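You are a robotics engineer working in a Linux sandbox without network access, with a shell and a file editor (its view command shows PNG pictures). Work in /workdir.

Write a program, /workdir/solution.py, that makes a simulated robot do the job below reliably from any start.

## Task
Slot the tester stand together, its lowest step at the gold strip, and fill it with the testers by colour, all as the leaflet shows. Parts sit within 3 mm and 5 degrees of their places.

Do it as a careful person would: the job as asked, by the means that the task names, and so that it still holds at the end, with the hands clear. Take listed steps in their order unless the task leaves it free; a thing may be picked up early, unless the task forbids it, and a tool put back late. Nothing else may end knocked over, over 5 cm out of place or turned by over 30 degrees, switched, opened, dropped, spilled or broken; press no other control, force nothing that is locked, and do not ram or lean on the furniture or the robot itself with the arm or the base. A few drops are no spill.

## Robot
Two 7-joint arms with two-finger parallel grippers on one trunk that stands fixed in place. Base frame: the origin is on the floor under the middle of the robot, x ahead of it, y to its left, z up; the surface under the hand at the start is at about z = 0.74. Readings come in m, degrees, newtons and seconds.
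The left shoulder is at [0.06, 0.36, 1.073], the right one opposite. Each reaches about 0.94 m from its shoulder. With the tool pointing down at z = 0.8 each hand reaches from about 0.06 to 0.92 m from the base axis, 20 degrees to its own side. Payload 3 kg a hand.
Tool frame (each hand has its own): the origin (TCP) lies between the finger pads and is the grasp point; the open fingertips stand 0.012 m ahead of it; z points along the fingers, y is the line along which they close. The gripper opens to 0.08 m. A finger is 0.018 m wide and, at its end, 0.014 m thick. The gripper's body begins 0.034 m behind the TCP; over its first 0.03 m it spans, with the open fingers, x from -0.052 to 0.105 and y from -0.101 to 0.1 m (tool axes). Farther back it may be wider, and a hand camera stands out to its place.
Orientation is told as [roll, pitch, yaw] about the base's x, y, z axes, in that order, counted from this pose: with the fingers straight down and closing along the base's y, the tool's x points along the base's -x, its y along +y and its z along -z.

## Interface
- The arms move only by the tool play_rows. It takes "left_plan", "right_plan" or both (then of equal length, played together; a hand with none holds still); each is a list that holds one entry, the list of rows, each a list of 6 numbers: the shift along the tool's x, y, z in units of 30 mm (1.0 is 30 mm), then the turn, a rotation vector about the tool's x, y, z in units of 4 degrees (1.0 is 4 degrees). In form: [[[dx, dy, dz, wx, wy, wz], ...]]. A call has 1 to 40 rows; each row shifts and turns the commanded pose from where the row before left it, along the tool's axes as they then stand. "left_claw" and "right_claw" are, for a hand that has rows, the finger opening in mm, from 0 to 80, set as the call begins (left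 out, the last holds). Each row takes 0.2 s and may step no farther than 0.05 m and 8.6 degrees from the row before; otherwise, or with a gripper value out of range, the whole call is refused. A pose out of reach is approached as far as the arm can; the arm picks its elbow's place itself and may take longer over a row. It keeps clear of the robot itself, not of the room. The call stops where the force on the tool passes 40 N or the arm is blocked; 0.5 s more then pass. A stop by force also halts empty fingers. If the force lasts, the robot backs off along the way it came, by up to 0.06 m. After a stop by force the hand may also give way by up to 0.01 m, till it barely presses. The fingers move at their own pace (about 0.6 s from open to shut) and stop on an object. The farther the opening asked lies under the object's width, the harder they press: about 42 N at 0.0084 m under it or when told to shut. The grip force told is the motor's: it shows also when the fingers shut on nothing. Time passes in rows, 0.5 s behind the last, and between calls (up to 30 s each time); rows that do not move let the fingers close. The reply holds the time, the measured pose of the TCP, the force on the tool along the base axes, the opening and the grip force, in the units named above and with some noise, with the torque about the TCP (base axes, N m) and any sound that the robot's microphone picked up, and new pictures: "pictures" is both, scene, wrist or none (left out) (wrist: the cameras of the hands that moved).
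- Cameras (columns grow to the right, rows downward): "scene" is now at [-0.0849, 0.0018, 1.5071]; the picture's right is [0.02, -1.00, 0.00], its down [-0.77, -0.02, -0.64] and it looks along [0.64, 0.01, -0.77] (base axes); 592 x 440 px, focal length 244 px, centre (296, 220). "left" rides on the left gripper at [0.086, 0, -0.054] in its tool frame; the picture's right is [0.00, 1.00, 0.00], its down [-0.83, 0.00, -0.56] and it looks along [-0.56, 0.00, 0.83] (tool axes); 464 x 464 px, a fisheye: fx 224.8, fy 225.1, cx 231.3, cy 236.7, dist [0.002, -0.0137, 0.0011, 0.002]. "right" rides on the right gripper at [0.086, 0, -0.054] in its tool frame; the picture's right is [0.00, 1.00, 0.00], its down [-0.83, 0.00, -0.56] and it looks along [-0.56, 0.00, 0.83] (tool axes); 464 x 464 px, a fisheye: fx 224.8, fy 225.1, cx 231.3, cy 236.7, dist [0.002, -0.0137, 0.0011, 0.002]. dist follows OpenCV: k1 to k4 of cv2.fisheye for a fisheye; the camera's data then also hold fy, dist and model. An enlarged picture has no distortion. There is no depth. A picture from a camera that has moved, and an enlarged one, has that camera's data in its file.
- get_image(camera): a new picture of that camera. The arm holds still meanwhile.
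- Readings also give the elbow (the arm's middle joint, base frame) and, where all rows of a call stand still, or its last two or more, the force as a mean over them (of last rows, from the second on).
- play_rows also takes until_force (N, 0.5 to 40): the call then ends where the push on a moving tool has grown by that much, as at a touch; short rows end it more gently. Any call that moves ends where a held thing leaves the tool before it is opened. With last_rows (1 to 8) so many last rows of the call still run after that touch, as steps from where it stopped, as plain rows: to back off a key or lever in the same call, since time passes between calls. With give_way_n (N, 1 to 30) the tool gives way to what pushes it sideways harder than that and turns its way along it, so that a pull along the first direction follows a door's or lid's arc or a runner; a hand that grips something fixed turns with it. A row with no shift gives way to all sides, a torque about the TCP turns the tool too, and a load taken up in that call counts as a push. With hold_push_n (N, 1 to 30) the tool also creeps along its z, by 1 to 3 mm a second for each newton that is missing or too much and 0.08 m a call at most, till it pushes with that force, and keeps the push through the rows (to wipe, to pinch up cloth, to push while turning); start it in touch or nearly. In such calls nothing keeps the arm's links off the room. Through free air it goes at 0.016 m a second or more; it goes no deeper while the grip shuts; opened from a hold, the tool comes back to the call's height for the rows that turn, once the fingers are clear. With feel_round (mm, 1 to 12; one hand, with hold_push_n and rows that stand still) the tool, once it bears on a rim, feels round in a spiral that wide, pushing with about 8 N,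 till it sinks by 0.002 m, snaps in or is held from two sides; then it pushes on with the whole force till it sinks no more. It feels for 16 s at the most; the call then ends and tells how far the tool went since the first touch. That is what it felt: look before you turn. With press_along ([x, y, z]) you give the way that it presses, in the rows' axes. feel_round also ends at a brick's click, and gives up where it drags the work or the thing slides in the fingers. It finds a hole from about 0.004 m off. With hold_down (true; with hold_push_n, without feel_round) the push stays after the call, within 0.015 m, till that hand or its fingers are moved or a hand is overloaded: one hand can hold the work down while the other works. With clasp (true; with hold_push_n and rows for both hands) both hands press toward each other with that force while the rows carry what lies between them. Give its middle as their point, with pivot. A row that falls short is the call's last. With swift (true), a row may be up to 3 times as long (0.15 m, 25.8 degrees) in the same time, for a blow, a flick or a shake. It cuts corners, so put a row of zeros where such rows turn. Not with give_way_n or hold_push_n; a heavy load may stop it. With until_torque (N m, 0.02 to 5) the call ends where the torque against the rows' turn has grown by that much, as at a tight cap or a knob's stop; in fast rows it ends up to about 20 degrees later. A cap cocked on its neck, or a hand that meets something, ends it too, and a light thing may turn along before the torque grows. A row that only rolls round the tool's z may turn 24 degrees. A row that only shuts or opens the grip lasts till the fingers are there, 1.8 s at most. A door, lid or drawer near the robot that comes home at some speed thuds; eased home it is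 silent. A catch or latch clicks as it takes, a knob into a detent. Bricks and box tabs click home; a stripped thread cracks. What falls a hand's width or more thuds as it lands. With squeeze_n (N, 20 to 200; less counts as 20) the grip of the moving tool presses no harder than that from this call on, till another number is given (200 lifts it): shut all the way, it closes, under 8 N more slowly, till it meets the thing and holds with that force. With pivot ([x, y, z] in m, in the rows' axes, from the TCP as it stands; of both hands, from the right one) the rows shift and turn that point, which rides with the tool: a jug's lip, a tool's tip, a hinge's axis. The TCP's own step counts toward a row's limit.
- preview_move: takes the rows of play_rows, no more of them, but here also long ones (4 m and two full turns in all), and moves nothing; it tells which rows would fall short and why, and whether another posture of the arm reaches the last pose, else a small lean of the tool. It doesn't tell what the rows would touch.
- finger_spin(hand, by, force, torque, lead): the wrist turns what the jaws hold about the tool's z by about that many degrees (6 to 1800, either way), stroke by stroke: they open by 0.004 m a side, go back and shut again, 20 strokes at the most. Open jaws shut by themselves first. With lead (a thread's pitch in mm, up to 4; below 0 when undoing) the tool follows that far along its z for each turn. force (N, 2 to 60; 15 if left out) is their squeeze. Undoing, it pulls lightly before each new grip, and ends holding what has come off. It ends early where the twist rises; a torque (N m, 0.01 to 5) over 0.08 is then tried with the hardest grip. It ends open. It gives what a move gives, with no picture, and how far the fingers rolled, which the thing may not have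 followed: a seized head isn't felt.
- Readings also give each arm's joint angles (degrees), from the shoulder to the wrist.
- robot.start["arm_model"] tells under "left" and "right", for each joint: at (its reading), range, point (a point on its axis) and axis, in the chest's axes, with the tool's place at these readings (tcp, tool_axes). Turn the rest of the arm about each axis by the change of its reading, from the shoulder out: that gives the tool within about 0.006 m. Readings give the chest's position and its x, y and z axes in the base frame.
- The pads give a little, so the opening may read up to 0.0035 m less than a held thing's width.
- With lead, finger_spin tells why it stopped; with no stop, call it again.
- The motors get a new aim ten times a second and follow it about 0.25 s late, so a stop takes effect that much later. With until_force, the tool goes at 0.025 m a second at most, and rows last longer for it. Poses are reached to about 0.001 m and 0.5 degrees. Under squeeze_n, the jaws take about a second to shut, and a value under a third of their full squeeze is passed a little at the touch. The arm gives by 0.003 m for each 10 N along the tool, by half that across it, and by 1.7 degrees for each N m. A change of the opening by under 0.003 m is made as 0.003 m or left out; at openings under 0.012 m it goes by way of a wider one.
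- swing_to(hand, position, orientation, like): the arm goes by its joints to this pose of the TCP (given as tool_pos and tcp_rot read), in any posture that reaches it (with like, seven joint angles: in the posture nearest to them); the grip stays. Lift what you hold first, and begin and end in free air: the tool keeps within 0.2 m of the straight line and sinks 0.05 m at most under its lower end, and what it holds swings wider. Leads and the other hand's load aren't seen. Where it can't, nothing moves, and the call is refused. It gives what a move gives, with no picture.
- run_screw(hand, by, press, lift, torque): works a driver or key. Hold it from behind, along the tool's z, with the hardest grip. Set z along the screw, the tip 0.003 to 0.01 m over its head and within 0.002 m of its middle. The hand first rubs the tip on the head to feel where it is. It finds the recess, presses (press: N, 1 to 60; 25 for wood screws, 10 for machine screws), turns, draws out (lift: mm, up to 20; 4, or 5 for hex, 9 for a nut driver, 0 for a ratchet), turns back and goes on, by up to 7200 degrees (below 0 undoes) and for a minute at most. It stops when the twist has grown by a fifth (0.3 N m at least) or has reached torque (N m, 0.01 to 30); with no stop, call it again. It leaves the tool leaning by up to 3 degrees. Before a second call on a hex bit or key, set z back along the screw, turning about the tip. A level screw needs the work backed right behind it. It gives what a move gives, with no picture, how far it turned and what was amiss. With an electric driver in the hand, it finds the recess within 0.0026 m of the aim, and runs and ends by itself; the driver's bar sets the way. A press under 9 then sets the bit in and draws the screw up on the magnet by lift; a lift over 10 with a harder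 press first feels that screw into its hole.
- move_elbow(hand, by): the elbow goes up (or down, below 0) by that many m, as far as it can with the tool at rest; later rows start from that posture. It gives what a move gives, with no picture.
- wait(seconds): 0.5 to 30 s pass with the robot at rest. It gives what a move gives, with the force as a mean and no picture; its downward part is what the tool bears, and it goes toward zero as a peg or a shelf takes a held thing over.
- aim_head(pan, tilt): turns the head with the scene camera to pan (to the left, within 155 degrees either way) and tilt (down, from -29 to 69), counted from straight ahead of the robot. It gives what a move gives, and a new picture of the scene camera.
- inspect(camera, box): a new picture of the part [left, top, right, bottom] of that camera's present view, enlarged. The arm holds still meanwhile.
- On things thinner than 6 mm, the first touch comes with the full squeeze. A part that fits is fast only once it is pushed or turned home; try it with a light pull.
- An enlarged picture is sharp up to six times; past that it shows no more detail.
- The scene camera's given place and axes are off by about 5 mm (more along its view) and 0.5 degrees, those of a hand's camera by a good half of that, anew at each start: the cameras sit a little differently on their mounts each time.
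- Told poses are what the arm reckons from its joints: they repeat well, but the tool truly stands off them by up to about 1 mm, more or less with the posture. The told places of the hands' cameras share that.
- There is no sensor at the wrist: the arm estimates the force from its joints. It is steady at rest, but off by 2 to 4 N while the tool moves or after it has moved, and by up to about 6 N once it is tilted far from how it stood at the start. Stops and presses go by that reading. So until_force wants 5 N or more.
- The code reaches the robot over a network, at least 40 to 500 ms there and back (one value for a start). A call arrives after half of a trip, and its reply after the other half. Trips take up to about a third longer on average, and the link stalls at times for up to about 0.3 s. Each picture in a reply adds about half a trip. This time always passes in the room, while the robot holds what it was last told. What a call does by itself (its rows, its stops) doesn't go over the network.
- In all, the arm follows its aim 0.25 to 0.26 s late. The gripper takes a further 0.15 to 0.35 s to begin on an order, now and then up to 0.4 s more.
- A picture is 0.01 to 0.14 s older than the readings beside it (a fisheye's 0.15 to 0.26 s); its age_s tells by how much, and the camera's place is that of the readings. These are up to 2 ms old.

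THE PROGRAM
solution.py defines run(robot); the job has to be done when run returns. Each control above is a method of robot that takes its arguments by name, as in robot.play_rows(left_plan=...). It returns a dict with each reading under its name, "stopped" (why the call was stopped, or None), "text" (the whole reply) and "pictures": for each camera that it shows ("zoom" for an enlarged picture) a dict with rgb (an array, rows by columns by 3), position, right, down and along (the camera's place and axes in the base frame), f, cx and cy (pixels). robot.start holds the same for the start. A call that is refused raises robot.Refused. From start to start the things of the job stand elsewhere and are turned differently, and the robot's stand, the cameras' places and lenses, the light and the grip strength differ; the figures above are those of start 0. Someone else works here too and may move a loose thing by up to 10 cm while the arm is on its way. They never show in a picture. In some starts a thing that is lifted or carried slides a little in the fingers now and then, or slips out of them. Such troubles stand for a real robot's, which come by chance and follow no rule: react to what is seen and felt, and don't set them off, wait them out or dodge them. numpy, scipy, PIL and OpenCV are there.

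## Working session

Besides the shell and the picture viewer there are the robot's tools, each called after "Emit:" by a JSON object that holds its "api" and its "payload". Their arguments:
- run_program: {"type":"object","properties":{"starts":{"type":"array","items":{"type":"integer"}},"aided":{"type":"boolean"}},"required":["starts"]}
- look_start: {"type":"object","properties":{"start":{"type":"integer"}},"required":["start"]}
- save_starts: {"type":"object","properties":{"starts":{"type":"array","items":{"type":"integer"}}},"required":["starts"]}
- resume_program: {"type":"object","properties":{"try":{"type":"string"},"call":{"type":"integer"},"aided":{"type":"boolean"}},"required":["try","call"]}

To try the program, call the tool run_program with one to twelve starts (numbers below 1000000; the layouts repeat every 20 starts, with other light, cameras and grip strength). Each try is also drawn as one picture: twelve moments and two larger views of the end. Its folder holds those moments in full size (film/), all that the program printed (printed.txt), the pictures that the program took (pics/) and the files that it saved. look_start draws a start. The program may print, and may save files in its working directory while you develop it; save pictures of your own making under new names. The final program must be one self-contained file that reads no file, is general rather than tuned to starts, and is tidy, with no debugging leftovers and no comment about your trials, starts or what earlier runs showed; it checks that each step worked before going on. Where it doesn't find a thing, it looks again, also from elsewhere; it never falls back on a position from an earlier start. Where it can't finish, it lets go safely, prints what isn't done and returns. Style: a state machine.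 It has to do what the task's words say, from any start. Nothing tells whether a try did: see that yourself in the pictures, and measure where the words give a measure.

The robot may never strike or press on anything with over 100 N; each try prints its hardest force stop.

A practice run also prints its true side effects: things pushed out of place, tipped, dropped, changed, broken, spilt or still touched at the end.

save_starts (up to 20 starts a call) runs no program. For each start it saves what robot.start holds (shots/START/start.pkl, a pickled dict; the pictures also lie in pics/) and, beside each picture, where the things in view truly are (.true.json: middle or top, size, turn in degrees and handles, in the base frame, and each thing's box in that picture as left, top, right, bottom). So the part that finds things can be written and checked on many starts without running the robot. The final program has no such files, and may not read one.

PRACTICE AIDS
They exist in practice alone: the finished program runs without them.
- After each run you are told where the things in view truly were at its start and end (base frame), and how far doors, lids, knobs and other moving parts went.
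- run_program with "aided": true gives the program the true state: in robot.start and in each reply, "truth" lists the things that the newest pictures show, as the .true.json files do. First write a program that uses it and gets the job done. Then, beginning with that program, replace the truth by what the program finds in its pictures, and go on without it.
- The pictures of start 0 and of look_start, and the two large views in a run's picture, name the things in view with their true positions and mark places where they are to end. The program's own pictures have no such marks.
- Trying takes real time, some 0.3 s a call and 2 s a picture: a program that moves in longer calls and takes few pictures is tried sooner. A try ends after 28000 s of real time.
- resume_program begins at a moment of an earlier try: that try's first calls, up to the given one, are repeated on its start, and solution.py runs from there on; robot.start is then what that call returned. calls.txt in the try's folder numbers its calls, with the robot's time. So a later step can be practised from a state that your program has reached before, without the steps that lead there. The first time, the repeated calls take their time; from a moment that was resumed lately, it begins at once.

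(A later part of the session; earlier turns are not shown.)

```bash
cd /workdir; cat src/50_world.py
```

```text
# ---------------------------------------------------------------------------------------------------
# The things of the job, and where they are
# ---------------------------------------------------------------------------------------------------

# The leaflet's steps from the top one down, each from left to right as seen from the gold strip.
LEAFLET_ROWS = (
    ("spray", SPRAY, BOTTLE_POCKETS, ("pink", "purple", "teal", "black")),
    ("dropper", DROPPER, BOTTLE_POCKETS, ("brown", "red", "orange", "blue")),
    ("pot", POT, POT_POCKETS, ("white", "yellow", "green")),
)
TESTER_MATERIALS = {"black": "black sign", "brown": "brown walnut"}
POCKET_FLOOR = 4
SEATED_WITHIN = 5.5  # the most that any point of a seated thing may seem to stand too high
UPRIGHT_WITHIN = 7   # and the most that it may seem to lean
MOST_FAILURES = 12   # for one thing


@dataclass
class Grip:
    tool: np.ndarray  # the tool's pose in the thing's frame
    width: float      # the gap between the fingers when they hold it
    opening: float    # the gap while they go round it
    cost: float = 0.0
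    lying: bool = False  # whether it is for a thing on its side

    @property
    def release(self):
        return self.width + (6 if self.lying else 8)

    def squared(self, local):
        """A thing's pose in the fingers, set midway between the pads and square to them."""
        return nudge(change_of(local @ self.tool) * (1, 0, 1, 0, 1, 0)) @ inverse(self.tool)


@dataclass(eq=False)
class Thing:
    name: str
    shape: Shape
    looks: Looks = None
    grips: list = ()
    turns: tuple = (0,)       # turns about its upright axis that leave it the same
    seat: np.ndarray = None   # its place on the plinth
    depth: float = 0.0        # how far it slides down into that place
    bite: float = 0.0         # the last stretch of that, over which it can no longer catch
    supports: tuple = ()      # the things that take it there
    entry: tuple = ()         # poses, counted from the seat, by which it goes in
    parent: object = None     # the plinth, the rack or the arm that bears it; None on the table
    local: np.ndarray = None  # its pose on the parent; None while it is not found
    fallen: Looks = None      # how a tester shows on its side
    grip: Grip = None         # how the fingers hold it
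    grasped: np.ndarray = None  # its pose in the fingers when they shut, or after it last slid in them
    lost_at: np.ndarray = None  # its last pose before it went missing
    failures: int = 0         # steps with it that went wrong
    bad_plans: tuple = ()     # the plans of those steps
    catches: int = 0          # times that it caught on its way in

    @property
    def pose(self):
        return self.local if self.parent is None else self.parent.pose @ self.local

    @property
    def is_round(self):
        return isinstance(self.shape, Turned)

    @property
    def is_lying(self):
        """Whether it is on its side; a cheek that leans on something has to be taken in the same way."""
        return tilt_of(self.pose) > (10 if self.shape is CHEEK else 45)

    @property
    def upright_grips(self):
        return [grip for grip in self.grips if not grip.lying]

    def picks(self, grip):
        """The tool's poses for a grip, one for each of the thing's turns."""
        return [self.pose @ turn(z=yaw) @ grip.tool for yaw in self.turns]

    def set(self, pose, parent=None):
        self.parent, self.local = parent, pose if parent is None else inverse(parent.pose) @ pose

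    def hold(self, arm, grip, pose):
        self.parent, self.grip = arm, grip
        self.local = self.grasped = grip.squared(inverse(arm.pose) @ pose)

    def forget(self):
        self.lost_at = self.pose
        self.parent = self.local = None

    def height_over(self, pose, goal):
        """How far the thing at pose stands over the goal, at its worst point."""
        points = np.zeros((1, 3)) if self.is_round else self.shape.skin
        return float((apply(pose, points) - apply(goal, points))[:, 2].max())

    def is_seated_at(self, pose):
        """Whether a thing that was put in its seat stands right at the measured pose."""
        return self.height_over(pose, self.pose) < SEATED_WITHIN and tilt_of(pose) < UPRIGHT_WITHIN


def corner_first(along, height, tilt):
    """A cheek tipped over the front corner of its tenon."""
    return shift(along - 80, 0, height - 14) @ turn(y=-tilt) @ shift(80, 0, 14)


def cheek_grips():
    """By its faces from above; on its side, aslant by the edges of its post."""
    grips = [Grip(tool_pose((along, 0, height), yaw, lean), 9, 26, cost) for along, height, yaw, lean, cost in (
        (31, 64, 0, 20, 0), (24, 70, 0, 11, 0.5), (24, 76, 0, 20, 1.2), (24, 76, 0, 30, 1.4), (24, 76, 180, -24, 1.6))]
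    for height, side, way, lean in product((107, 126), (1, -1), (1, -1), (25, 45)):
        tool = shift(87, 0, height) @ turn(x=-side * 90) @ tool_pose((0, 0, 11.6), way * side * 90, way * lean)
        grips.append(Grip(tool, 30, 44, lean / 200, lying=True))
    return grips


def brace_grips():
    """By its faces from above; on its side, by its edges."""
    grips = [Grip(tool_pose((-50, 0, 30), 0, lean), 6, 24, abs(lean) / 50) for lean in (0, 12, -10)]
    by_edges = [shift(-70, side * 10.2, 20) @ turn(x=-side * 90) @ DOWN for side in (1, -1)]
    return grips + [Grip(tool, 40, 54, lying=True) for tool in by_edges]


def make_parts(plinth):
    """The stand's parts, in the order in which they go on."""
    # The corner dips into the slot and slides up to its end; then the rest of the tenon is sure to fit.
    entry = (corner_first(4, 20, 4), corner_first(4, 8, 4), corner_first(-1.2, 8, 4), corner_first(-1.2, 7, 0))
    cheeks = tuple(Thing(f"{side} cheek", CHEEK, grips=cheek_grips(), seat=shift(x, 5) @ turn(z=90),
                         depth=14, bite=10, supports=(plinth,), entry=entry)
                   for side, x in (("left", -CHEEK_X), ("right", CHEEK_X)))
    brace = Thing("cross brace", BRACE, grips=brace_grips(), turns=(0, 180), seat=shift(0, 10, 12),
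                  depth=40, bite=16, supports=cheeks)
    sign = Thing("header sign", SIGN, grips=[Grip(tool_pose((-55, 0, 89), 0, 20), 6, 24)], turns=(0, 180),
                 seat=shift(0, 92, 99), depth=36, bite=10, supports=cheeks)
    shelves = []
    for name, (middle, height) in zip(("pot shelf", "middle shelf", "top shelf"), STEPS):
        shape, webs = (POT_SHELF, (-32, 32)) if name == "pot shelf" else (BOTTLE_SHELF, (0, -50, 50))
        grips = [Grip(tool_pose((x, 0, 17.2), 90), 26.5, 35, abs(x) / 100) for x in webs]
        shelves.append(Thing(name, shape, shelf_looks(shape), grips, turns=(0, 180), seat=shift(0, middle + 5, height),
                             depth=12, bite=8, supports=cheeks))
    return [*cheeks, brace, *shelves, sign]


def tester_grips(shape):
    """By the cap from above; on its side, aslant by the cap to stand it up, or by the body to lay it elsewhere."""
    (height, width), slants = ((31, 39.5), (36, 48)) if shape is POT else ((71, 18.5), (45, 55))
    grips = [Grip(tool_pose((x, 0, height), 0, lean), width, width + 13, cost)
             for x, lean, cost in ((0, 20, 0), (0, 28, 0.2), (0, 10, 0.25), (0, 0, 0.5), (-5, 45, 1.6), (0, -35, 1.6))]
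    cap, body = (-3, 0, height + 3 * (shape is POT)), 2 * shape.radius - 0.5
    grips += [Grip(tool_pose(cap, 0, lean), width, width + 13, lying=True) for lean in slants]
    places = [(19, body, 0)] if shape is POT else [(36, body, 0), (11, body, 0.6), (66, width, 0.6)]
    grips += [Grip(turn(z=roll) @ tool_pose((-5, 0, place), 0, 90) @ turn(z=way), size, size + 11, cost, lying=True)
              for (place, size, cost), way, roll in product(places, (0, 180), (0, 7.5))]
    if shape is POT:
        grips += [Grip(tool_pose((0, 0, 20.5), 0, 90) @ turn(z=roll), 40.5, 54, 0.3, lying=True) for roll in (90, -90)]
    return grips


def make_testers(shelves):
    """The testers, in the order in which they go in."""
    testers = []
    for (kind, shape, pockets, colours), shelf in zip(LEAFLET_ROWS, shelves[::-1]):
        for x, colour in zip(pockets, colours):
            materials = TESTER_MATERIALS.get(colour, colour)
            testers.append(Thing(f"{colour} {kind}", shape, tester_looks(shape, materials), tester_grips(shape),
                                 turns=tuple(range(0, 360, 15)), seat=shelf.seat @ shift(x, 0, POCKET_FLOOR),
                                 depth=12 - POCKET_FLOOR, supports=(shelf,), fallen=lying_looks(shape, materials)))
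    return testers


class World:
    """What is known of the table, kept up to date from the pictures."""

    def __init__(self):
        self.plinth = Thing("plinth", PLINTH, PLINTH_LOOKS)
        self.rack = Thing("rack", RACK, RACK_LOOKS)
        self.leaflet = Thing("leaflet", LEAFLET, LEAFLET_LOOKS)
        self.parts = make_parts(self.plinth)
        self.cheeks, self.brace, self.shelves, self.sign = self.parts[:2], self.parts[2], self.parts[3:6], self.parts[6]
        self.racked = [*self.cheeks, self.brace, self.sign]
        self.testers = make_testers(self.shelves)
        self.things = [self.plinth, self.rack, self.leaflet] + self.parts + self.testers
        self.table = None  # the outline of the table's top

    def children(self, parent):
        return [thing for thing in self.things if thing.parent is parent and thing.local is not None]

    def missing(self):
        return [thing for thing in self.things if thing.local is None]

    def unseated(self):
        return [thing for thing in self.parts + self.testers if thing.parent is not self.plinth]

    def waiting(self):
        """What is still to be seated, in order; a tester that was given up doesn't hold up the others."""
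        return [thing for thing in self.unseated() if not (thing.is_round and thing.failures >= MOST_FAILURES)]

    def sought(self):
        """The thing that has to be found before the work goes on, or None: the next one, or one that was dropped."""
        waiting = self.waiting()
        return next((thing for thing in waiting if thing.local is None and (thing is waiting[0] or thing.grip)), None)

    def held(self):
        return [thing for thing in self.things if isinstance(thing.parent, Arm)]

    def note_losses(self):
        for thing in self.held():
            if thing.parent.is_empty:
                thing.forget()

    def frame_of(self, root):
        """The root with the flat parts that it bears."""
        return [root] + [child for child in self.children(root) if not child.is_round]

    def loose_testers(self):
        return [thing for thing in self.children(None) if thing.is_round]

    def solids(self, without=()):
        return [solid for thing in self.things if thing.local is not None and thing not in without
                for solid in moved(thing.shape.solids, thing.pose)]

    def on_table(self, points, margin):
        return all(cv2.pointPolygonTest(self.table, (float(x), float(y)), True) > margin for x, y, *_ in points)

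    def area_round(self, pose, reach):
        return overlap(self.table, rectangle(-reach, reach, -reach, reach) + pose[:2, 3])

    def fit_group(self, members, root, views, prior, jumps=2):
        """Measure the pose of root by the edges of members, which are root itself or things that it bears."""
        shape = Shape()
        for member in members:
            shape.add(member.shape, inverse(root.pose) @ member.pose)
        level = inverse(root.pose) @ shift(*root.pose[:3, 3]) @ turn(z=yaw_of(root.pose))
        return fit_pose(shape, views, root.pose, prior, self.solids(members), level, jumps)

    def measure(self, thing, views, within=5.0):
        """Measure a thing that stands on the table, with all that it bears."""
        if thing.is_round:
            return fit_pose(thing.shape, views, thing.pose, (within, within, 0, 0, 0, 0), self.solids([thing]))
        prior = (within, within, 0, 0, 0, 1 + within / 5)
        return self.fit_group(self.frame_of(thing), thing, views, prior, jumps=2 + (within > 10))

    def align(self, view):
        """Set a far camera right against the stand, for one picture."""
        fit = self.fit_group(self.frame_of(self.plinth), self.plinth, [view], (3, 3, 3, 0.1, 0.1, 0.2))
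        if fit.quality > 0.5:
            view.pose = self.plinth.pose @ inverse(fit.pose) @ view.pose
        return view

    def measure_seat(self, thing, seat, view):
        """Where a thing's seat is, judged by the parts that take it."""
        members = thing.supports if thing.is_round else self.frame_of(self.plinth)
        fit = self.fit_group(members, self.plinth, [view], (1.2, 1.2, 1.2, 0, 0, 0.3), jumps=1)
        return (fit.pose if fit.quality > 0.4 else self.plinth.pose) @ seat

    def measure_hold(self, thing, views):
        """Measure how a thing sits in the fingers; tells whether the pictures show it there."""
        arm, blockers, best = thing.parent, self.solids([thing]), None
        if arm.is_empty:
            return False
        start, pivot = arm.pose @ thing.grasped, inverse(thing.grasped)
        for drop, slide, twist in ((0, 1.2, 0.5), (6, 5, 2), (18, 5, 2), (6, 10, 14)):
            prior = (slide, 1, slide, 0.5, twist, 0.5)
            fit = fit_pose(thing.shape, views, raised(start, -drop), prior, blockers, pivot)
            if best is None or fit.beats(best):
                best = fit
            if best.quality > 0.85:
                break
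        thing.set(best.pose, arm)
        square = thing.grip.squared(thing.local)
        if best.quality > 0.5 and (distance(best.pose, start) > 3 or angle_between(best.pose, start) > 1.5):
            thing.grasped = square
        if len(views) > 1:  # how it lies across the fingers is for the hand's own camera to tell
            across = (0, 0.8, 0, 0.2, 0, 0.2)
            fit = fit_pose(thing.shape, views[:1], arm.pose @ square, across, blockers, inverse(square), jumps=1)
            thing.set(fit.pose, arm)
        return best.quality > 0.3

    def measure_seated(self, thing, views, seat):
        """Measure a thing that should be in its seat, but may be perched on it or lean out of it."""
        blockers, half = self.solids([thing]), thing.depth / 2
        fit = fit_pose(thing.shape, views, seat, (1.5, 1.5, 3, 1, 1, 1), blockers)
        others = []
        if fit.quality < 0.85:
            others += [fit_pose(thing.shape, views, raised(seat, half), (3, 3, half, 2, 3, 1), blockers, jumps=3)]
        if fit.quality < 0.6 and thing.is_round:
            leaning = [raised(seat, half) @ turn(*lean) for lean in circle(20, 8)]
            others += [fit_pose(thing.shape, views, start, (2, 2, 2, 5, 5, 0), blockers, jumps=3) for start in leaning]
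        other = max(others, key=lambda other: other.quality, default=fit)
        return other if other.beats(fit) else fit

    def note_perched(self, things, view):
        """Count seated things as loose again where they show lifted out of their seats; tells whether any does."""
        for thing in things:
            fit = self.measure_seated(thing, [view], thing.pose)
            if fit.quality > 0.55 and not thing.is_seated_at(fit.pose):
                thing.set(fit.pose)
        return any(thing.parent is not self.plinth for thing in things)

    def find(self, thing, views, near=None, upright=False):
        """Look for a thing on the table, or on its part near a pose; tells whether it was found."""
        if thing in self.racked:
            return thing.local is not None
        area = self.table if near is None else self.area_round(near, 150)
        blockers = self.solids([thing] + self.children(thing))
        found = thing.looks.find(views, blockers, area)
        if thing.fallen and not upright and (not found or found[0][0] < 0.6):
            found += [(0.85 * merit, pose) for merit, pose in thing.fallen.find(views, blockers, area)]
        if thing in self.shelves:
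            found = [(merit, pose) for merit, pose in found if shelf_kind(views, pose) is thing.shape]
        merit, pose = max(found, key=lambda item: item[0], default=(0, None))
        if merit < 0.3:
            return False
        thing.set(pose)
        if thing is self.rack:
            for part, (_, slot) in zip(self.racked, RACK_SLOTS):
                if part.local is None:
                    part.parent, part.local = thing, slot
        return True

    def landings(self, thing):
        """Where to look for a thing that left the fingers, before the bare table is searched."""
        if thing.grip is None:
            return []
        if thing.is_round:
            seat = self.plinth.pose @ thing.seat
            return [seat] if distance(thing.lost_at, seat) < 150 else []
        return [thing.lost_at] + [self.rack.pose, self.plinth.pose] * (thing in self.racked)

    def find_dropped(self, thing, views, near):
        """Look for a thing at its seat, and for a flat part also near a pose; tells whether it was found."""
        blockers, area = self.solids([thing]), self.area_round(near, 250)
        fits, strays = [self.measure_seated(thing, views, self.plinth.pose @ thing.seat)], []
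        if thing in self.racked:  # back in its slot, toppled beside it, or standing or lying flat elsewhere
            slot = self.rack.pose @ RACK_SLOTS[self.racked.index(thing)][1]
            starts = [slot @ shift(along, 0, abs(along) / 2) @ turn(y=-along / 4) for along in (0, -15, 15)]
            fits += [fit_pose(thing.shape, views, start, (8, 2, 4, 3, 3, 1), blockers, jumps=3) for start in starts]
            starts = [pose for looks in board_looks(thing.shape, "sign black" if thing is self.sign else "wood")
                      for _, pose in looks.find(views, blockers, area)[:1]]
            strays = [fit_pose(thing.shape, views, start, (8, 2, 4, 3, 3, 1), blockers, jumps=3) for start in starts]
            strays += fit_toppled(thing.shape, views, slot, blockers)
        if thing in self.shelves:  # on the table, or askew on another shelf or on the stand
            starts = [pose for level in (0, 10, 25, 45, 70, 95, 115)
                      for _, pose in shelf_looks(thing.shape, level).find(views, blockers, area)[:2]]
            askew = [fit_pose(thing.shape, views, start, (8, 8, 6, 10, 4, 3), blockers, jumps=3) for start in starts]
            strays = [fit for fit in askew if fit.quality > 0.55]
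        fits += [fit for fit in strays if not thing.shape.overlaps(fit.pose, blockers)]
        fit = max(fits, key=lambda fit: fit.quality * min(fit.count, 300))
        if fit.quality > 0.45:
            on_rack = clearance(apply(fit.pose, thing.shape.skin), moved(RACK.solids, self.rack.pose)) < 3
            thing.set(fit.pose, self.rack if on_rack else None)
        return fit.quality > 0.45

    def track(self, thing, view, least_shown=0.0):
        """Follow a thing that stands on the table in a new picture; tells whether the picture shows it."""
        fit = self.measure(thing, [view])
        if fit.count < 25 or fit.shown < least_shown:
            return False
        if thing.is_lying and thing.is_round:
            return self.find(thing, [view], near=thing.pose)
        if distance(fit.pose, thing.pose) > 3 and not thing.is_round:  # one edge may have been taken for another
            unmoved = self.measure(thing, [view], within=1)
            fit = fit if fit.beats(unmoved) else unmoved
        if fit.quality < 0.6 and not thing.is_round:
            wide = self.measure(thing, [view], within=16)
            fit = wide if wide.beats(fit) else fit
        by_colour = thing.is_round and thing.pose[2, 3] < TABLE_Z + 20  # testers on the table differ by that alone
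        if fit.quality > 0.5 and (not by_colour or thing.looks.score([view], fit.pose, self.solids([thing])) > 0.3):
            thing.set(fit.pose)
            return True
        if thing in (self.plinth, self.rack):
            return self.find_loaded(thing, [view], fit)
        if thing in self.racked:
            return fit.quality > 0.4
        return self.find(thing, [view], near=thing.pose, upright=fit.quality > 0.5)

    def find_loaded(self, thing, views, here):
        """Look for the plinth or the rack, with what it bears, all round its last place; here is its fit there."""
        former, fits = thing.pose, []
        by_colour = thing.looks.find(views, self.solids([thing] + self.children(thing)), self.table)
        around = [shift(*offset) @ former for offset in np.r_[circle(40, 6), circle(80, 12)]]
        for start in around + [pose for _, pose in by_colour]:
            thing.set(start)
            fits.append(self.measure(thing, views, within=20))
        fit = max(fits, key=lambda fit: fit.quality ** 3 * fit.count)
        fit = fit if fit.quality > 0.55 and fit.beats(here) else here
        thing.set(fit.pose if fit.quality > 0.4 else former)
        return fit.quality > 0.4

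    def track_around(self, point, view, target):
        """Follow the target and what stands near the point; tells whether the picture shows the target."""
        shown = self.track(target, view)
        for thing in self.children(None):
            if thing not in (target, self.leaflet) and np.linalg.norm(thing.pose[:2, 3] - point[:2]) < 200:
                self.track(thing, view, least_shown=0.7 if thing.is_round else 0.3)
        return shown
```

```bash
cd /workdir; cat dev/lg.sh; awk '{t=$1+0} t>=895' runs/054_start17/log.txt | cut -c1-170 | head -190
```

```text
#!/bin/bash
# lg.sh RUN START FROM TO [width]: the log between two calls
awk -v a=$3 -v b=$4 '{n=substr($2,2)+0} n>=a && n<=b' /workdir/runs/$1_start$2/log.txt | sed 's/stops so far: [0-9]*, the hardest at [0-9]* N//; s/  */ /g' | cut -c1-${5:-150}
895.3 #501     play_ l 1 {'left_claw': 0.0} [ 288.5 -191.5  873.4] [  15.2   33.  -178. ] F [-0.6  1.4  0.4] gap 0.0  
895.3 #501 STATE recover
896.9 #502 STATE failed white pot
896.9 #502 STATE choose
896.9 #502 STATE search
898.2 #503     play_ l 4  [ 288.8 -191.3 1009.3] [  15.2   32.9 -178.1] F [-0.2  1.4  0.4] gap 0.0  
899.0 #504     play_ r 1  [ 359.9 -600.2 1130. ] [  0.2 -28.   72.2] F [1.  0.7 0.2] gap 33.6  
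899.0 #504 STATE look_for 
902.6 #505     swing l 0  [ 549.8  290.1 1008.6] [  -2.7    0.6 -117.3] F [-0.1 -1.1  0.5] gap 0.0  
906.0 #506     swing l 0  [ 359.6  600.3 1130.5] [  0.2 -27.9 -72.4] F [1.2 1.1 0.9] gap 0.0  
907.1 #509    find white pot True [ 304.8 -199.9  740.    -0. ]  
907.1 #509 STATE choose
907.1 #509 STATE take white pot right turn 180 grip [0] seating True
912.2 #510     swing r 0  [ 304.7 -199.6  860.2] [  -0.2  -19.8 -179.8] F [-0.7 -0.7  0.3] gap 33.6  
913.8 #511     play_ r 3 {'right_claw': 52.5} [ 304.7 -199.7  860.2] [  -0.2  -19.9 -179.8] F [-1.  -0.7  0.3] gap 52.6  
913.8 #511    LOOK right 511
913.8 #511       fit POT pr 5.0 d [ 3.4  0.1 -0.  -0.   0.   0. ] q 0.54 116 1.0
913.8 #511       fit POT pr 5.0 d [ 0.7 -0.4  0.  -0.  -0.   0. ] q 0.79 89 0.8
915.4 #512     play_ r 4  [ 307.6 -199.8  807. ] [  -0.2  -20.  -179.8] F [-0.5 -1.5 -1.5] gap 52.6  
917.4 #513     play_ r 1 {'until_force': 10} [ 307.9 -200.1  771.2] [  -0.2  -19.9 -179.8] F [-1.2 -2.3 -0.9] gap 52.6  
919.0 #514     play_ r 1 {'right_claw': 0.0} [ 308.  -200.2  771.1] [  -0.2  -19.9 -179.8] F [-2.1 -2.5 -1.1] gap 38.8  
920.2 #515     play_ r 3  [ 307.5 -199.4  796. ] [  -0.2  -19.9 -179.8] F [ 0.8 -0.5 -0.3] gap 38.8  
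920.2 #515 STATE put white pot right turn 180 grip [0] seating True
921.8 #516     play_ r 4  [ 307.8 -200.5  974.5] [  -0.2  -19.9 -179.9] F [ 0.1 -2.4 -1.7] gap 38.8  
928.0 #517     swing r 0  [438.7  30.9 949.7] [  0.1 -19.9   7.9] F [ 1.  -2.3  0. ] gap 38.8  
928.9 #518     play_ r 2  [438.7  30.7 949.6] [  0.1 -19.9   7.9] F [ 1.  -2.3  0.1] gap 38.8  
928.9 #518    LOOK right 518
928.9 #518       fit group22 pr 5.0 d [ 1.2 -0.3 -0.   0.  -0.   0.2] q 0.83 1089 0.6
928.9 #518       fit POT pr 1.2 d [-2.5  1.3  0.9 -0.2  0.2  0.1] q 0.41 97 0.9
928.9 #518       fit POT pr 5 d [-7.5  0.8 -1.1 -0.2  0.1  0.1] q 0.41 99 0.9
928.9 #518       fit POT pr 5 d [-3.1  1.  -6.4  0.  -1.3 -0. ] q 0.29 104 0.9
928.9 #518       fit POT pr 10 d [-19.7  -0.7  16.2  -0.1  -7.4   0. ] q 0.45 114 1.0
928.9 #518       fit group1 pr 1.2 d [-0.1 -0.1 -0.1  0.  -0.   0.1] q 0.94 356 1.0
930.9 #519     play_ r 4  [435.1  28.5 863.4] [ -0.3 -20.    8.1] F [ 1.1 -0.2 -0.3] gap 38.8  
932.2 #520     play_ r 1 {'until_force': 9} [435.8  27.8 842.4] [ -0.3 -19.9   8. ] F [ 0.8 -1.8  0. ] gap 38.8  
933.2 #521     play_ r 2  [435.7  27.8 842.7] [ -0.3 -19.9   8. ] F [ 0.7 -1.7  0. ] gap 38.8  
933.2 #521    LOOK right 521
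933.2 #521       fit group22 pr 5.0 d [-0.5  0.4  0.   0.  -0.  -0. ] q 0.82 800 0.5
933.2 #521       fit POT pr 1.2 d [-2.9 -0.8  1.5 -0.1  0.1  0. ] q 0.39 97 0.9
933.2 #521       fit POT pr 5 d [ 7.9  1.9 -1.2 -0.3 -3.7  0.1] q 0.49 109 1.0
933.2 #521       fit POT pr 5 d [  4.    1.4 -13.4  -0.1  -1.8   0. ] q 0.44 108 0.9
933.2 #521       fit POT pr 10 d [10.1  0.2 -5.4  0.   4.3 -0. ] q 0.46 110 1.0
933.2 #521       fit group1 pr 1.2 d [ 0.  -0.3  0.1 -0.  -0.   0. ] q 0.87 287 0.8
934.7 #522     play_ r 2  [435.   30.3 835.5] [ -0.3 -19.9   8. ] F [ 0.4 -1.1 -1.2] gap 38.8  
935.9 #523     play_ r 1 {'until_force': 9} [434.6  30.6 828.6] [ -0.3 -19.9   8. ] F [ 1.3 -1.2  1.2] gap 38.8 STOP the force on the tool changed by as much as was asked
953.0 #524     play_ r 3 {'hold_push_n': 10, 'feel_round': 3} [435.9  28.2 827.1] [  0.  -20.7   6.2] F [1.6 4.1 9. ] gap 38.8  the right tool went since the first touch:
953.0 #524    SLIDE white pot r False end-home [ 0.8 -2.3  5.5] miss 5.5 fails 1
953.8 #525     play_ r 1 {'until_force': 9} [435.9  28.6 827.1] [ -0.1 -20.1   8.6] F [1.4 2.1 5.8] gap 38.8  
955.0 #526     play_ r 3  [434.8  28.1 851.4] [ -0.3 -19.9   8.8] F [ 0.1 -1.7 -0.5] gap 38.8  
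955.0 #526 STATE failed white pot
955.0 #526 STATE choose
955.0 #526 STATE put white pot right turn 0 grip [0] seating True
956.3 #527     play_ r 3  [435.2  27.6 974.8] [ -0.3 -19.9   8.8] F [ 1.3 -1.2 -1.8] gap 38.8  
957.4 #528     swing r 0  [436.1  30.5 949.9] [ -0.3 -19.9   8.2] F [ 0.5 -0.9 -0.8] gap 38.8  
958.3 #529     play_ r 2  [435.6  30.7 949.7] [ -0.3 -19.9   8.3] F [ 0.2 -1.2 -0.7] gap 38.8  
958.3 #529    LOOK right 529
958.3 #529       fit group22 pr 5.0 d [ 1.  -0.7 -0.   0.  -0.   0. ] q 0.81 1106 0.6
958.3 #529       fit POT pr 1.2 d [-1.9  1.2  0.7 -0.2  0.3  0.1] q 0.37 97 0.9
958.3 #529       fit POT pr 5 d [-4.6  2.4 -3.5 -0.   3.5  0. ] q 0.37 94 0.8
958.3 #529       fit POT pr 5 d [-0.9 -2.7 -8.4 -0.  -0.2 -0. ] q 0.37 104 0.9
958.3 #529       fit POT pr 10 d [-19.3  -0.9  16.1  -0.1  -8.4   0. ] q 0.45 114 1.0
958.3 #529       fit group1 pr 1.2 d [ 0.3 -0.4 -0.2  0.  -0.  -0. ] q 0.94 356 1.0
960.3 #530     play_ r 4  [435.6  27.5 863.4] [ -0.2 -20.    8.2] F [ 1.2 -0.3  0.3] gap 38.8  
961.7 #531     play_ r 1 {'until_force': 9} [435.8  27.5 843.6] [ -0.2 -19.9   8.2] F [ 0.5 -1.6  0.7] gap 38.8  
962.6 #532     play_ r 2  [435.8  27.3 843.5] [ -0.3 -19.9   8.3] F [ 0.5 -1.9  0.6] gap 38.8  
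962.6 #532    LOOK right 532
962.6 #532       fit group22 pr 5.0 d [-0.3  0.7  0.   0.  -0.   0. ] q 0.78 795 0.5
962.6 #532       fit POT pr 1.2 d [-3.8 -1.   2.4 -0.1 -0.1  0. ] q 0.43 97 0.9
962.6 #532       fit POT pr 5 d [10.3  2.4 -4.6 -0.1  0.5  0. ] q 0.44 110 1.0
962.6 #532       fit POT pr 5 d [  6.    0.4 -15.3   0.1  -0.1  -0. ] q 0.39 114 1.0
962.6 #532       fit POT pr 10 d [11.  -0.  -5.2  0.   1.9 -0. ] q 0.39 114 1.0
962.6 #532       fit group1 pr 1.2 d [ 0.5 -0.7 -0.  -0.  -0.  -0.1] q 0.86 288 0.8
964.1 #533     play_ r 2  [433.   29.8 835.6] [ -0.3 -19.9   8.3] F [0.7 0.5 0.7] gap 38.8  
965.4 #534     play_ r 1 {'until_force': 9} [433.5  29.2 828.4] [ -0.3 -19.9   8.3] F [ 0.2 -1.3  3. ] gap 38.8 STOP the force on the tool changed by as much as was asked
978.7 #535     play_ r 3 {'hold_push_n': 10, 'feel_round': 3} [437.2  31.6 827.6] [ -0.6 -19.2   9.2] F [-0.9 -1.6  3.8] gap 38.8 STOP it sank and bears again, or is held
978.7 #535    SLIDE white pot r False end-home [3.7 2.3 5.6] miss 5.5 fails 2
979.6 #536     play_ r 1 {'until_force': 9} [434.9  29.8 828.3] [  0.  -20.1   7.9] F [ 4.1 -0.5  4.7] gap 38.8  
980.7 #537     play_ r 3  [434.   29.6 854.9] [  0.  -19.9   8. ] F [ 1.3 -0.2  0. ] gap 38.8  
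980.7 #537 STATE failed white pot
980.7 #537 STATE choose
980.7 #537 STATE put white pot right turn 0 grip [0] seating True
982.1 #538     play_ r 3  [433.9  30.2 975.3] [ -0.1 -19.9   8. ] F [ 0.4 -1.4 -0.9] gap 38.8  
983.1 #539     swing r 0  [433.8  29.1 950.4] [  0. -20.   8.] F [0.1 0.  0.6] gap 38.8  
984.1 #540     play_ r 2  [433.9  29.1 950. ] [  0. -20.   8.] F [0.2 0.5 0.8] gap 38.8  
984.1 #540    LOOK right 540
984.1 #540       fit group22 pr 5.0 d [-0.5 -0.7 -0.   0.  -0.  -0.2] q 0.80 1118 0.6
984.1 #540       fit POT pr 1.2 d [-1.6  1.9  0.9 -0.2  0.3  0.1] q 0.39 95 0.8
984.1 #540       fit POT pr 5 d [-5.8  1.9 -2.3 -0.   2.5  0. ] q 0.45 97 0.9
984.1 #540       fit POT pr 5 d [-0.7 -2.5 -9.   0.2  0.1 -0.1] q 0.36 103 0.9
984.1 #540       fit POT pr 10 d [-19.   -0.7  15.9  -0.1  -9.4   0. ] q 0.44 114 1.0
984.1 #540       fit group1 pr 1.2 d [-0.2 -0.4 -0.4  0.  -0.   0. ] q 0.94 356 1.0
986.0 #541     play_ r 4  [436.1  28.1 863.5] [  0. -20.   8.] F [ 0.8  0.2 -0.9] gap 38.8  
987.4 #542     play_ r 1 {'until_force': 9} [436.4  28.3 843.1] [ -0.1 -20.    8. ] F [-0.6  0.1 -0.8] gap 38.8  
988.4 #543     play_ r 2  [436.3  28.4 843.2] [  0.  -19.9   8. ] F [-0.5  0.1 -0.9] gap 38.8  
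988.4 #543    LOOK right 543
988.4 #543       fit group22 pr 5.0 d [-0.1  0.9  0.   0.  -0.   0.1] q 0.82 786 0.5
988.4 #543       fit POT pr 1.2 d [-3.9 -1.1  2.  -0.1 -0.   0. ] q 0.38 97 0.9
988.4 #543       fit POT pr 5 d [10.6  2.2 -4.8 -0.1 -1.2  0. ] q 0.48 109 1.0
988.4 #543       fit POT pr 5 d [  7.3   0.1 -16.4   0.   -0.6  -0. ] q 0.36 114 1.0
988.4 #543       fit POT pr 10 d [-18.9  -0.7  14.   -0.1  -4.5   0. ] q 0.48 112 1.0
988.4 #543       fit group1 pr 1.2 d [-0.2 -1.1  0.2 -0.  -0.  -0.2] q 0.88 292 0.8
989.9 #544     play_ r 2  [416.   29.1 849.8] [  0.1 -15.5   8. ] F [-0.3  0.  -0.6] gap 38.8  
991.1 #545     play_ r 1 {'until_force': 9} [416.3  29.1 833.4] [  0.1 -15.5   7.9] F [ 0.  -0.3 -2.1] gap 38.8  
991.1 #545    SLIDE white pot r True end-home [-0.3  0.9 -2.4] miss -2.4 fails 3
992.7 #546     play_ r 1 {'right_claw': 47.5} [416.2  29.1 833.5] [  0.1 -15.5   7.9] F [ 0.2 -0.4 -1.3] gap 47.9  
992.7 #546 STATE check
994.3 #547     play_ r 5  [415.9  29.3 888.2] [  0.1 -15.5   8. ] F [-0.4 -0.6  1.2] gap 47.9  
994.3 #547    LOOK right 547
994.3 #547       fit group22 pr 5.0 d [-0.2 -0.3  0.   0.  -0.  -0.2] q 0.75 1125 0.6
994.3 #547       fit POT pr 1.5 d [-0.7  0.5 -3.9  0.1  0.  -0. ] q 0.24 68 0.6
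994.3 #547       fit POT pr 3 d [-2.6  1.  -6.6  0.9  0.3 -0. ] q 0.24 70 0.6
994.3 #547       fit POT pr 2 d [-2.1  2.6 -4.6  3.9 -9.9 -0. ] q 0.38 82 0.7
994.3 #547       fit POT pr 2 d [-1.7  1.2 -3.7 -6.4 18.5 -0. ] q 0.54 82 0.7
994.3 #547       fit POT pr 2 d [-1.   2.1 -3.5  6.2 12.5  0. ] q 0.43 88 0.8
994.3 #547       fit POT pr 2 d [-0.5  0.6 -2.2  2.   3.4  0. ] q 0.27 94 0.8
994.3 #547       fit POT pr 2 d [-2.3  1.2 -3.2 -1.5 -6.1  0. ] q 0.17 82 0.7
994.3 #547       fit POT pr 2 d [-0.4  0.6 -1.1 -5.  -3.6 -0. ] q 0.18 83 0.7
994.3 #547       fit POT pr 2 d [-2.4  2.5 -2.5  7.4 -6.6 -0. ] q 0.56 75 0.7
994.3 #547       fit POT pr 2 d [-1.8  3.6 -0.6  9.8 -7.1  0. ] q 0.35 88 0.8
994.3 #547    SEATED white pot q 0.56 h 0.8
996.8 #548     play_ r 5  [416.4  29.4 943.7] [  0.1 -15.5   7.9] F [ 0.5 -1.4 -0.2] gap 47.9  
996.8 #548    LOOK right 548
996.8 #548       fit group22 pr 5.0 d [ 0.1 -0.1 -0.   0.  -0.   0. ] q 0.75 1219 0.6
996.8 #548       fit POT pr 1.5 d [ 0.2  0.1 -0.3  0.   0.2 -0. ] q 0.32 72 0.6
996.8 #548       fit POT pr 3 d [-1.5 -0.  -3.   1.5  0.4 -0. ] q 0.31 72 0.6
996.8 #548       fit POT pr 2 d [-1.5  1.5 -1.9 -1.6 -3.6 -0. ] q 0.24 90 0.8
996.8 #548       fit POT pr 2 d [ 0.7  1.2  1.8 -8.5  1.6 -0. ] q 0.28 113 1.0
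996.8 #548       fit POT pr 2 d [-2.4  0.5 -5.1  2.3  4.7  0. ] q 0.42 84 0.7
996.8 #548       fit POT pr 2 d [ 0.8 -4.1  1.4 -1.7  0.3 -0. ] q 0.24 107 0.9
996.8 #548       fit POT pr 2 d [ 2.7 -4.6  2.5 -0.4  3.4 -0. ] q 0.23 106 0.9
996.8 #548       fit POT pr 2 d [-2.1 -4.8 -3.2  3.5 -6.7 -0. ] q 0.59 78 0.7
996.8 #548       fit POT pr 2 d [-1.3  0.6 -2.   3.4 -2.3  0. ] q 0.56 79 0.7
996.8 #548       fit POT pr 2 d [-2.3  0.1 -2.7 -9.6 -5.6 -0. ] q 0.55 77 0.7
996.8 #548    SEATED white pot q 0.59 h 1.6
996.8 #548 STATE failed white pot
996.8 #548 STATE choose
996.8 #548 STATE take white pot right turn 45 grip [0] seating True
1001.1 #549     swing r 0  [426.7  27.9 924.7] [-24.9 -25.1  63.8] F [ 1.4 -0.3  1.6] gap 47.9  
1002.5 #550     play_ r 4 {'right_claw': 52.5} [426.4  28.3 867.2] [-24.8 -25.1  63.8] F [ 0.9  0.1 -0.7] gap 52.8  
1002.5 #550    LOOK right 550
1002.5 #550       fit POT pr 5.0 d [ 0.6 11.2  0.   0.  -0.   0. ] q 0.27 74 0.7
1002.5 #550       fit POT pr 5 d [-0.2 -0.1 -0.   0.  -0.  -0. ] q 0.00 40 0.3
1002.5 #550    find white pot False   near
1002.5 #550       fit group22 pr 5.0 d [ 1.  -1.9 -0.   0.  -0.  -0.4] q 0.71 655 0.4
1002.5 #550 STATE failed white pot
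1002.5 #550 STATE choose
1002.5 #550 STATE search
1003.7 #551     play_ l 1  [ 360.2  600.1 1129.9] [  0.1 -27.8 -71.9] F [0.4 1.1 1.1] gap 0.0  
1005.1 #552     play_ r 4  [ 425.9   28.1 1009.4] [-24.7 -25.   63.8] F [ 1.8  0.8 -1.1] gap 52.8  
1007.8 #553     swing r 0  [ 530.2 -410.9 1055.8] [-10.7   7.8  51.7] F [-0.4 -0.5 -0.8] gap 52.8  
1010.4 #554     swing r 0  [ 359.8 -600.3 1129.9] [ -0.1 -27.9  72.1] F [0.5 0.2 0. ] gap 52.8  
1015.4 #555     swing l 0  [ 458.9  152.  1005.5] [-0.1 10.  29.7] F [0.8 2.  1.7] gap 0.0  
1016.3 #556     play_ l 2  [ 459.1  152.1 1005.6] [-0.2 10.  29.7] F [0.8 2.  1.7] gap 0.0  
1016.3 #556    LOOK left 556
1019.5 #557     swing l 0  [ 428.8 -103.5 1005.8] [   0.     9.9 -109.6] F [-0.6  1.   1.9] gap 0.0  
1020.5 #558     play_ l 2  [ 429.  -103.2 1005.8] [   0.     9.8 -109.5] F [-0.6  1.   1.8] gap 0.0  
1020.5 #558    LOOK left 558
1022.8 #559     swing l 0  [ 545.4  325.6 1075.5] [-11.5  -5.5 -88. ] F [ 0.5 -0.2  1.3] gap 0.0  
1025.0 #560     swing l 0  [ 359.4  600.3 1130.1] [  0.1 -28.2 -72.2] F [0.8 0.7 0.5] gap 0.0  
1026.0 #562    SIDE scene 562 f 1034
1026.0 #562       fit group22 pr 3 d [-0.4 -0.4  1.9  0.1 -0.1  0.3] q 0.72 1492 0.8
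1026.0 #562       fit POT pr 1.5 d [  1.2  -2.1 -10.4   0.9   0.1   0. ] q 0.64 198 1.7
1026.0 #562       fit POT pr 3 d [-0.7 -3.2  1.8 -1.1  6.6  0. ] q 0.37 274 2.4
1026.0 #562    SEATED white pot q 0.64 h -10.4
1026.0 #562    DROPPED white pot True [434.9  28.7 779.6   0.8  -0.6 -94.6]
1026.0 #562 STATE choose
1026.0 #562 STATE set_aside white pot
1026.0 #562 STATE take white pot left turn 60 grip [3] seating False
1035.7 #563     swing l 0  [434.1  28.2 900.3] [  0.6  -0.7 -34.6] F [1.  1.4 1.7] gap 0.0  
1036.9 #564     play_ l 3 {'left_claw': 52.5} [434.6  28.3 860.2] [  0.5  -0.5 -34.5] F [0.1 0.5 2.4] gap 52.2  
1036.9 #564    LOOK left 564
1036.9 #564       fit POT pr 5.0 d [ 0.3  4.2  0.   0.  -0.  -0. ] q 0.45 66 0.6
1036.9 #564    find white pot False   near
1036.9 #564       fit group22 pr 5.0 d [-1.7  3.3 -0.   0.  -0.   0.1] q 0.72 911 0.5
1036.9 #564       fit group22 pr 1 d [-1.7  3.2 -0.   0.  -0.   0.1] q 0.73 909 0.5
1036.9 #564 STATE failed white pot
1036.9 #564 STATE choose
1036.9 #564 STATE search
1039.0 #565     play_ l 4  [ 434.7   28.7 1009.8] [  0.5  -0.8 -34.6] F [-1.2  0.7  0.9] gap 52.2  
1039.7 #566     play_ r 1  [ 360.  -600.1 1129.8] [  0.  -27.8  72.1] F [ 0.8 -2.2  0.5] gap 52.8  
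1041.7 #567     swing l 0  [ 462.3  153.4 1005.9] [ 0.  10.1 30.1] F [ 0.4 -1.4  0.1] gap 52.2  
1042.6 #568     play_ l 2  [ 462.2  153.1 1005.7] [ 0.  10.1 30. ] F [ 0.3 -1.5  0. ] gap 52.2  
1042.6 #568    LOOK left 568
1045.8 #569     swing l 0  [ 432.1 -102.6 1006. ] [  -0.1   10.2 -109.4] F [-0.6  0.4  2.6] gap 52.2  
1046.8 #570     play_ l 2  [ 432.  -102.2 1005.9] [  -0.1   10.1 -109.2] F [-0.7  0.4  2.3] gap 52.2  
1046.8 #570    LOOK left 570
1049.2 #571     swing l 0  [ 546.   326.8 1075.3] [-11.5  -5.8 -87.6] F [-0.5  0.2  0.8] gap 52.2  
1051.4 #572     swing l 0  [ 360.   600.2 1130.1] [  0. -28. -72.] F [1.  1.1 0.6] gap 52.2  
1052.5 #574    SIDE scene 574 f 1034
1052.5 #574       fit group22 pr 3 d [ 1.3 -3.5  1.8  0.1 -0.1  0.2] q 0.73 1518 0.8
```

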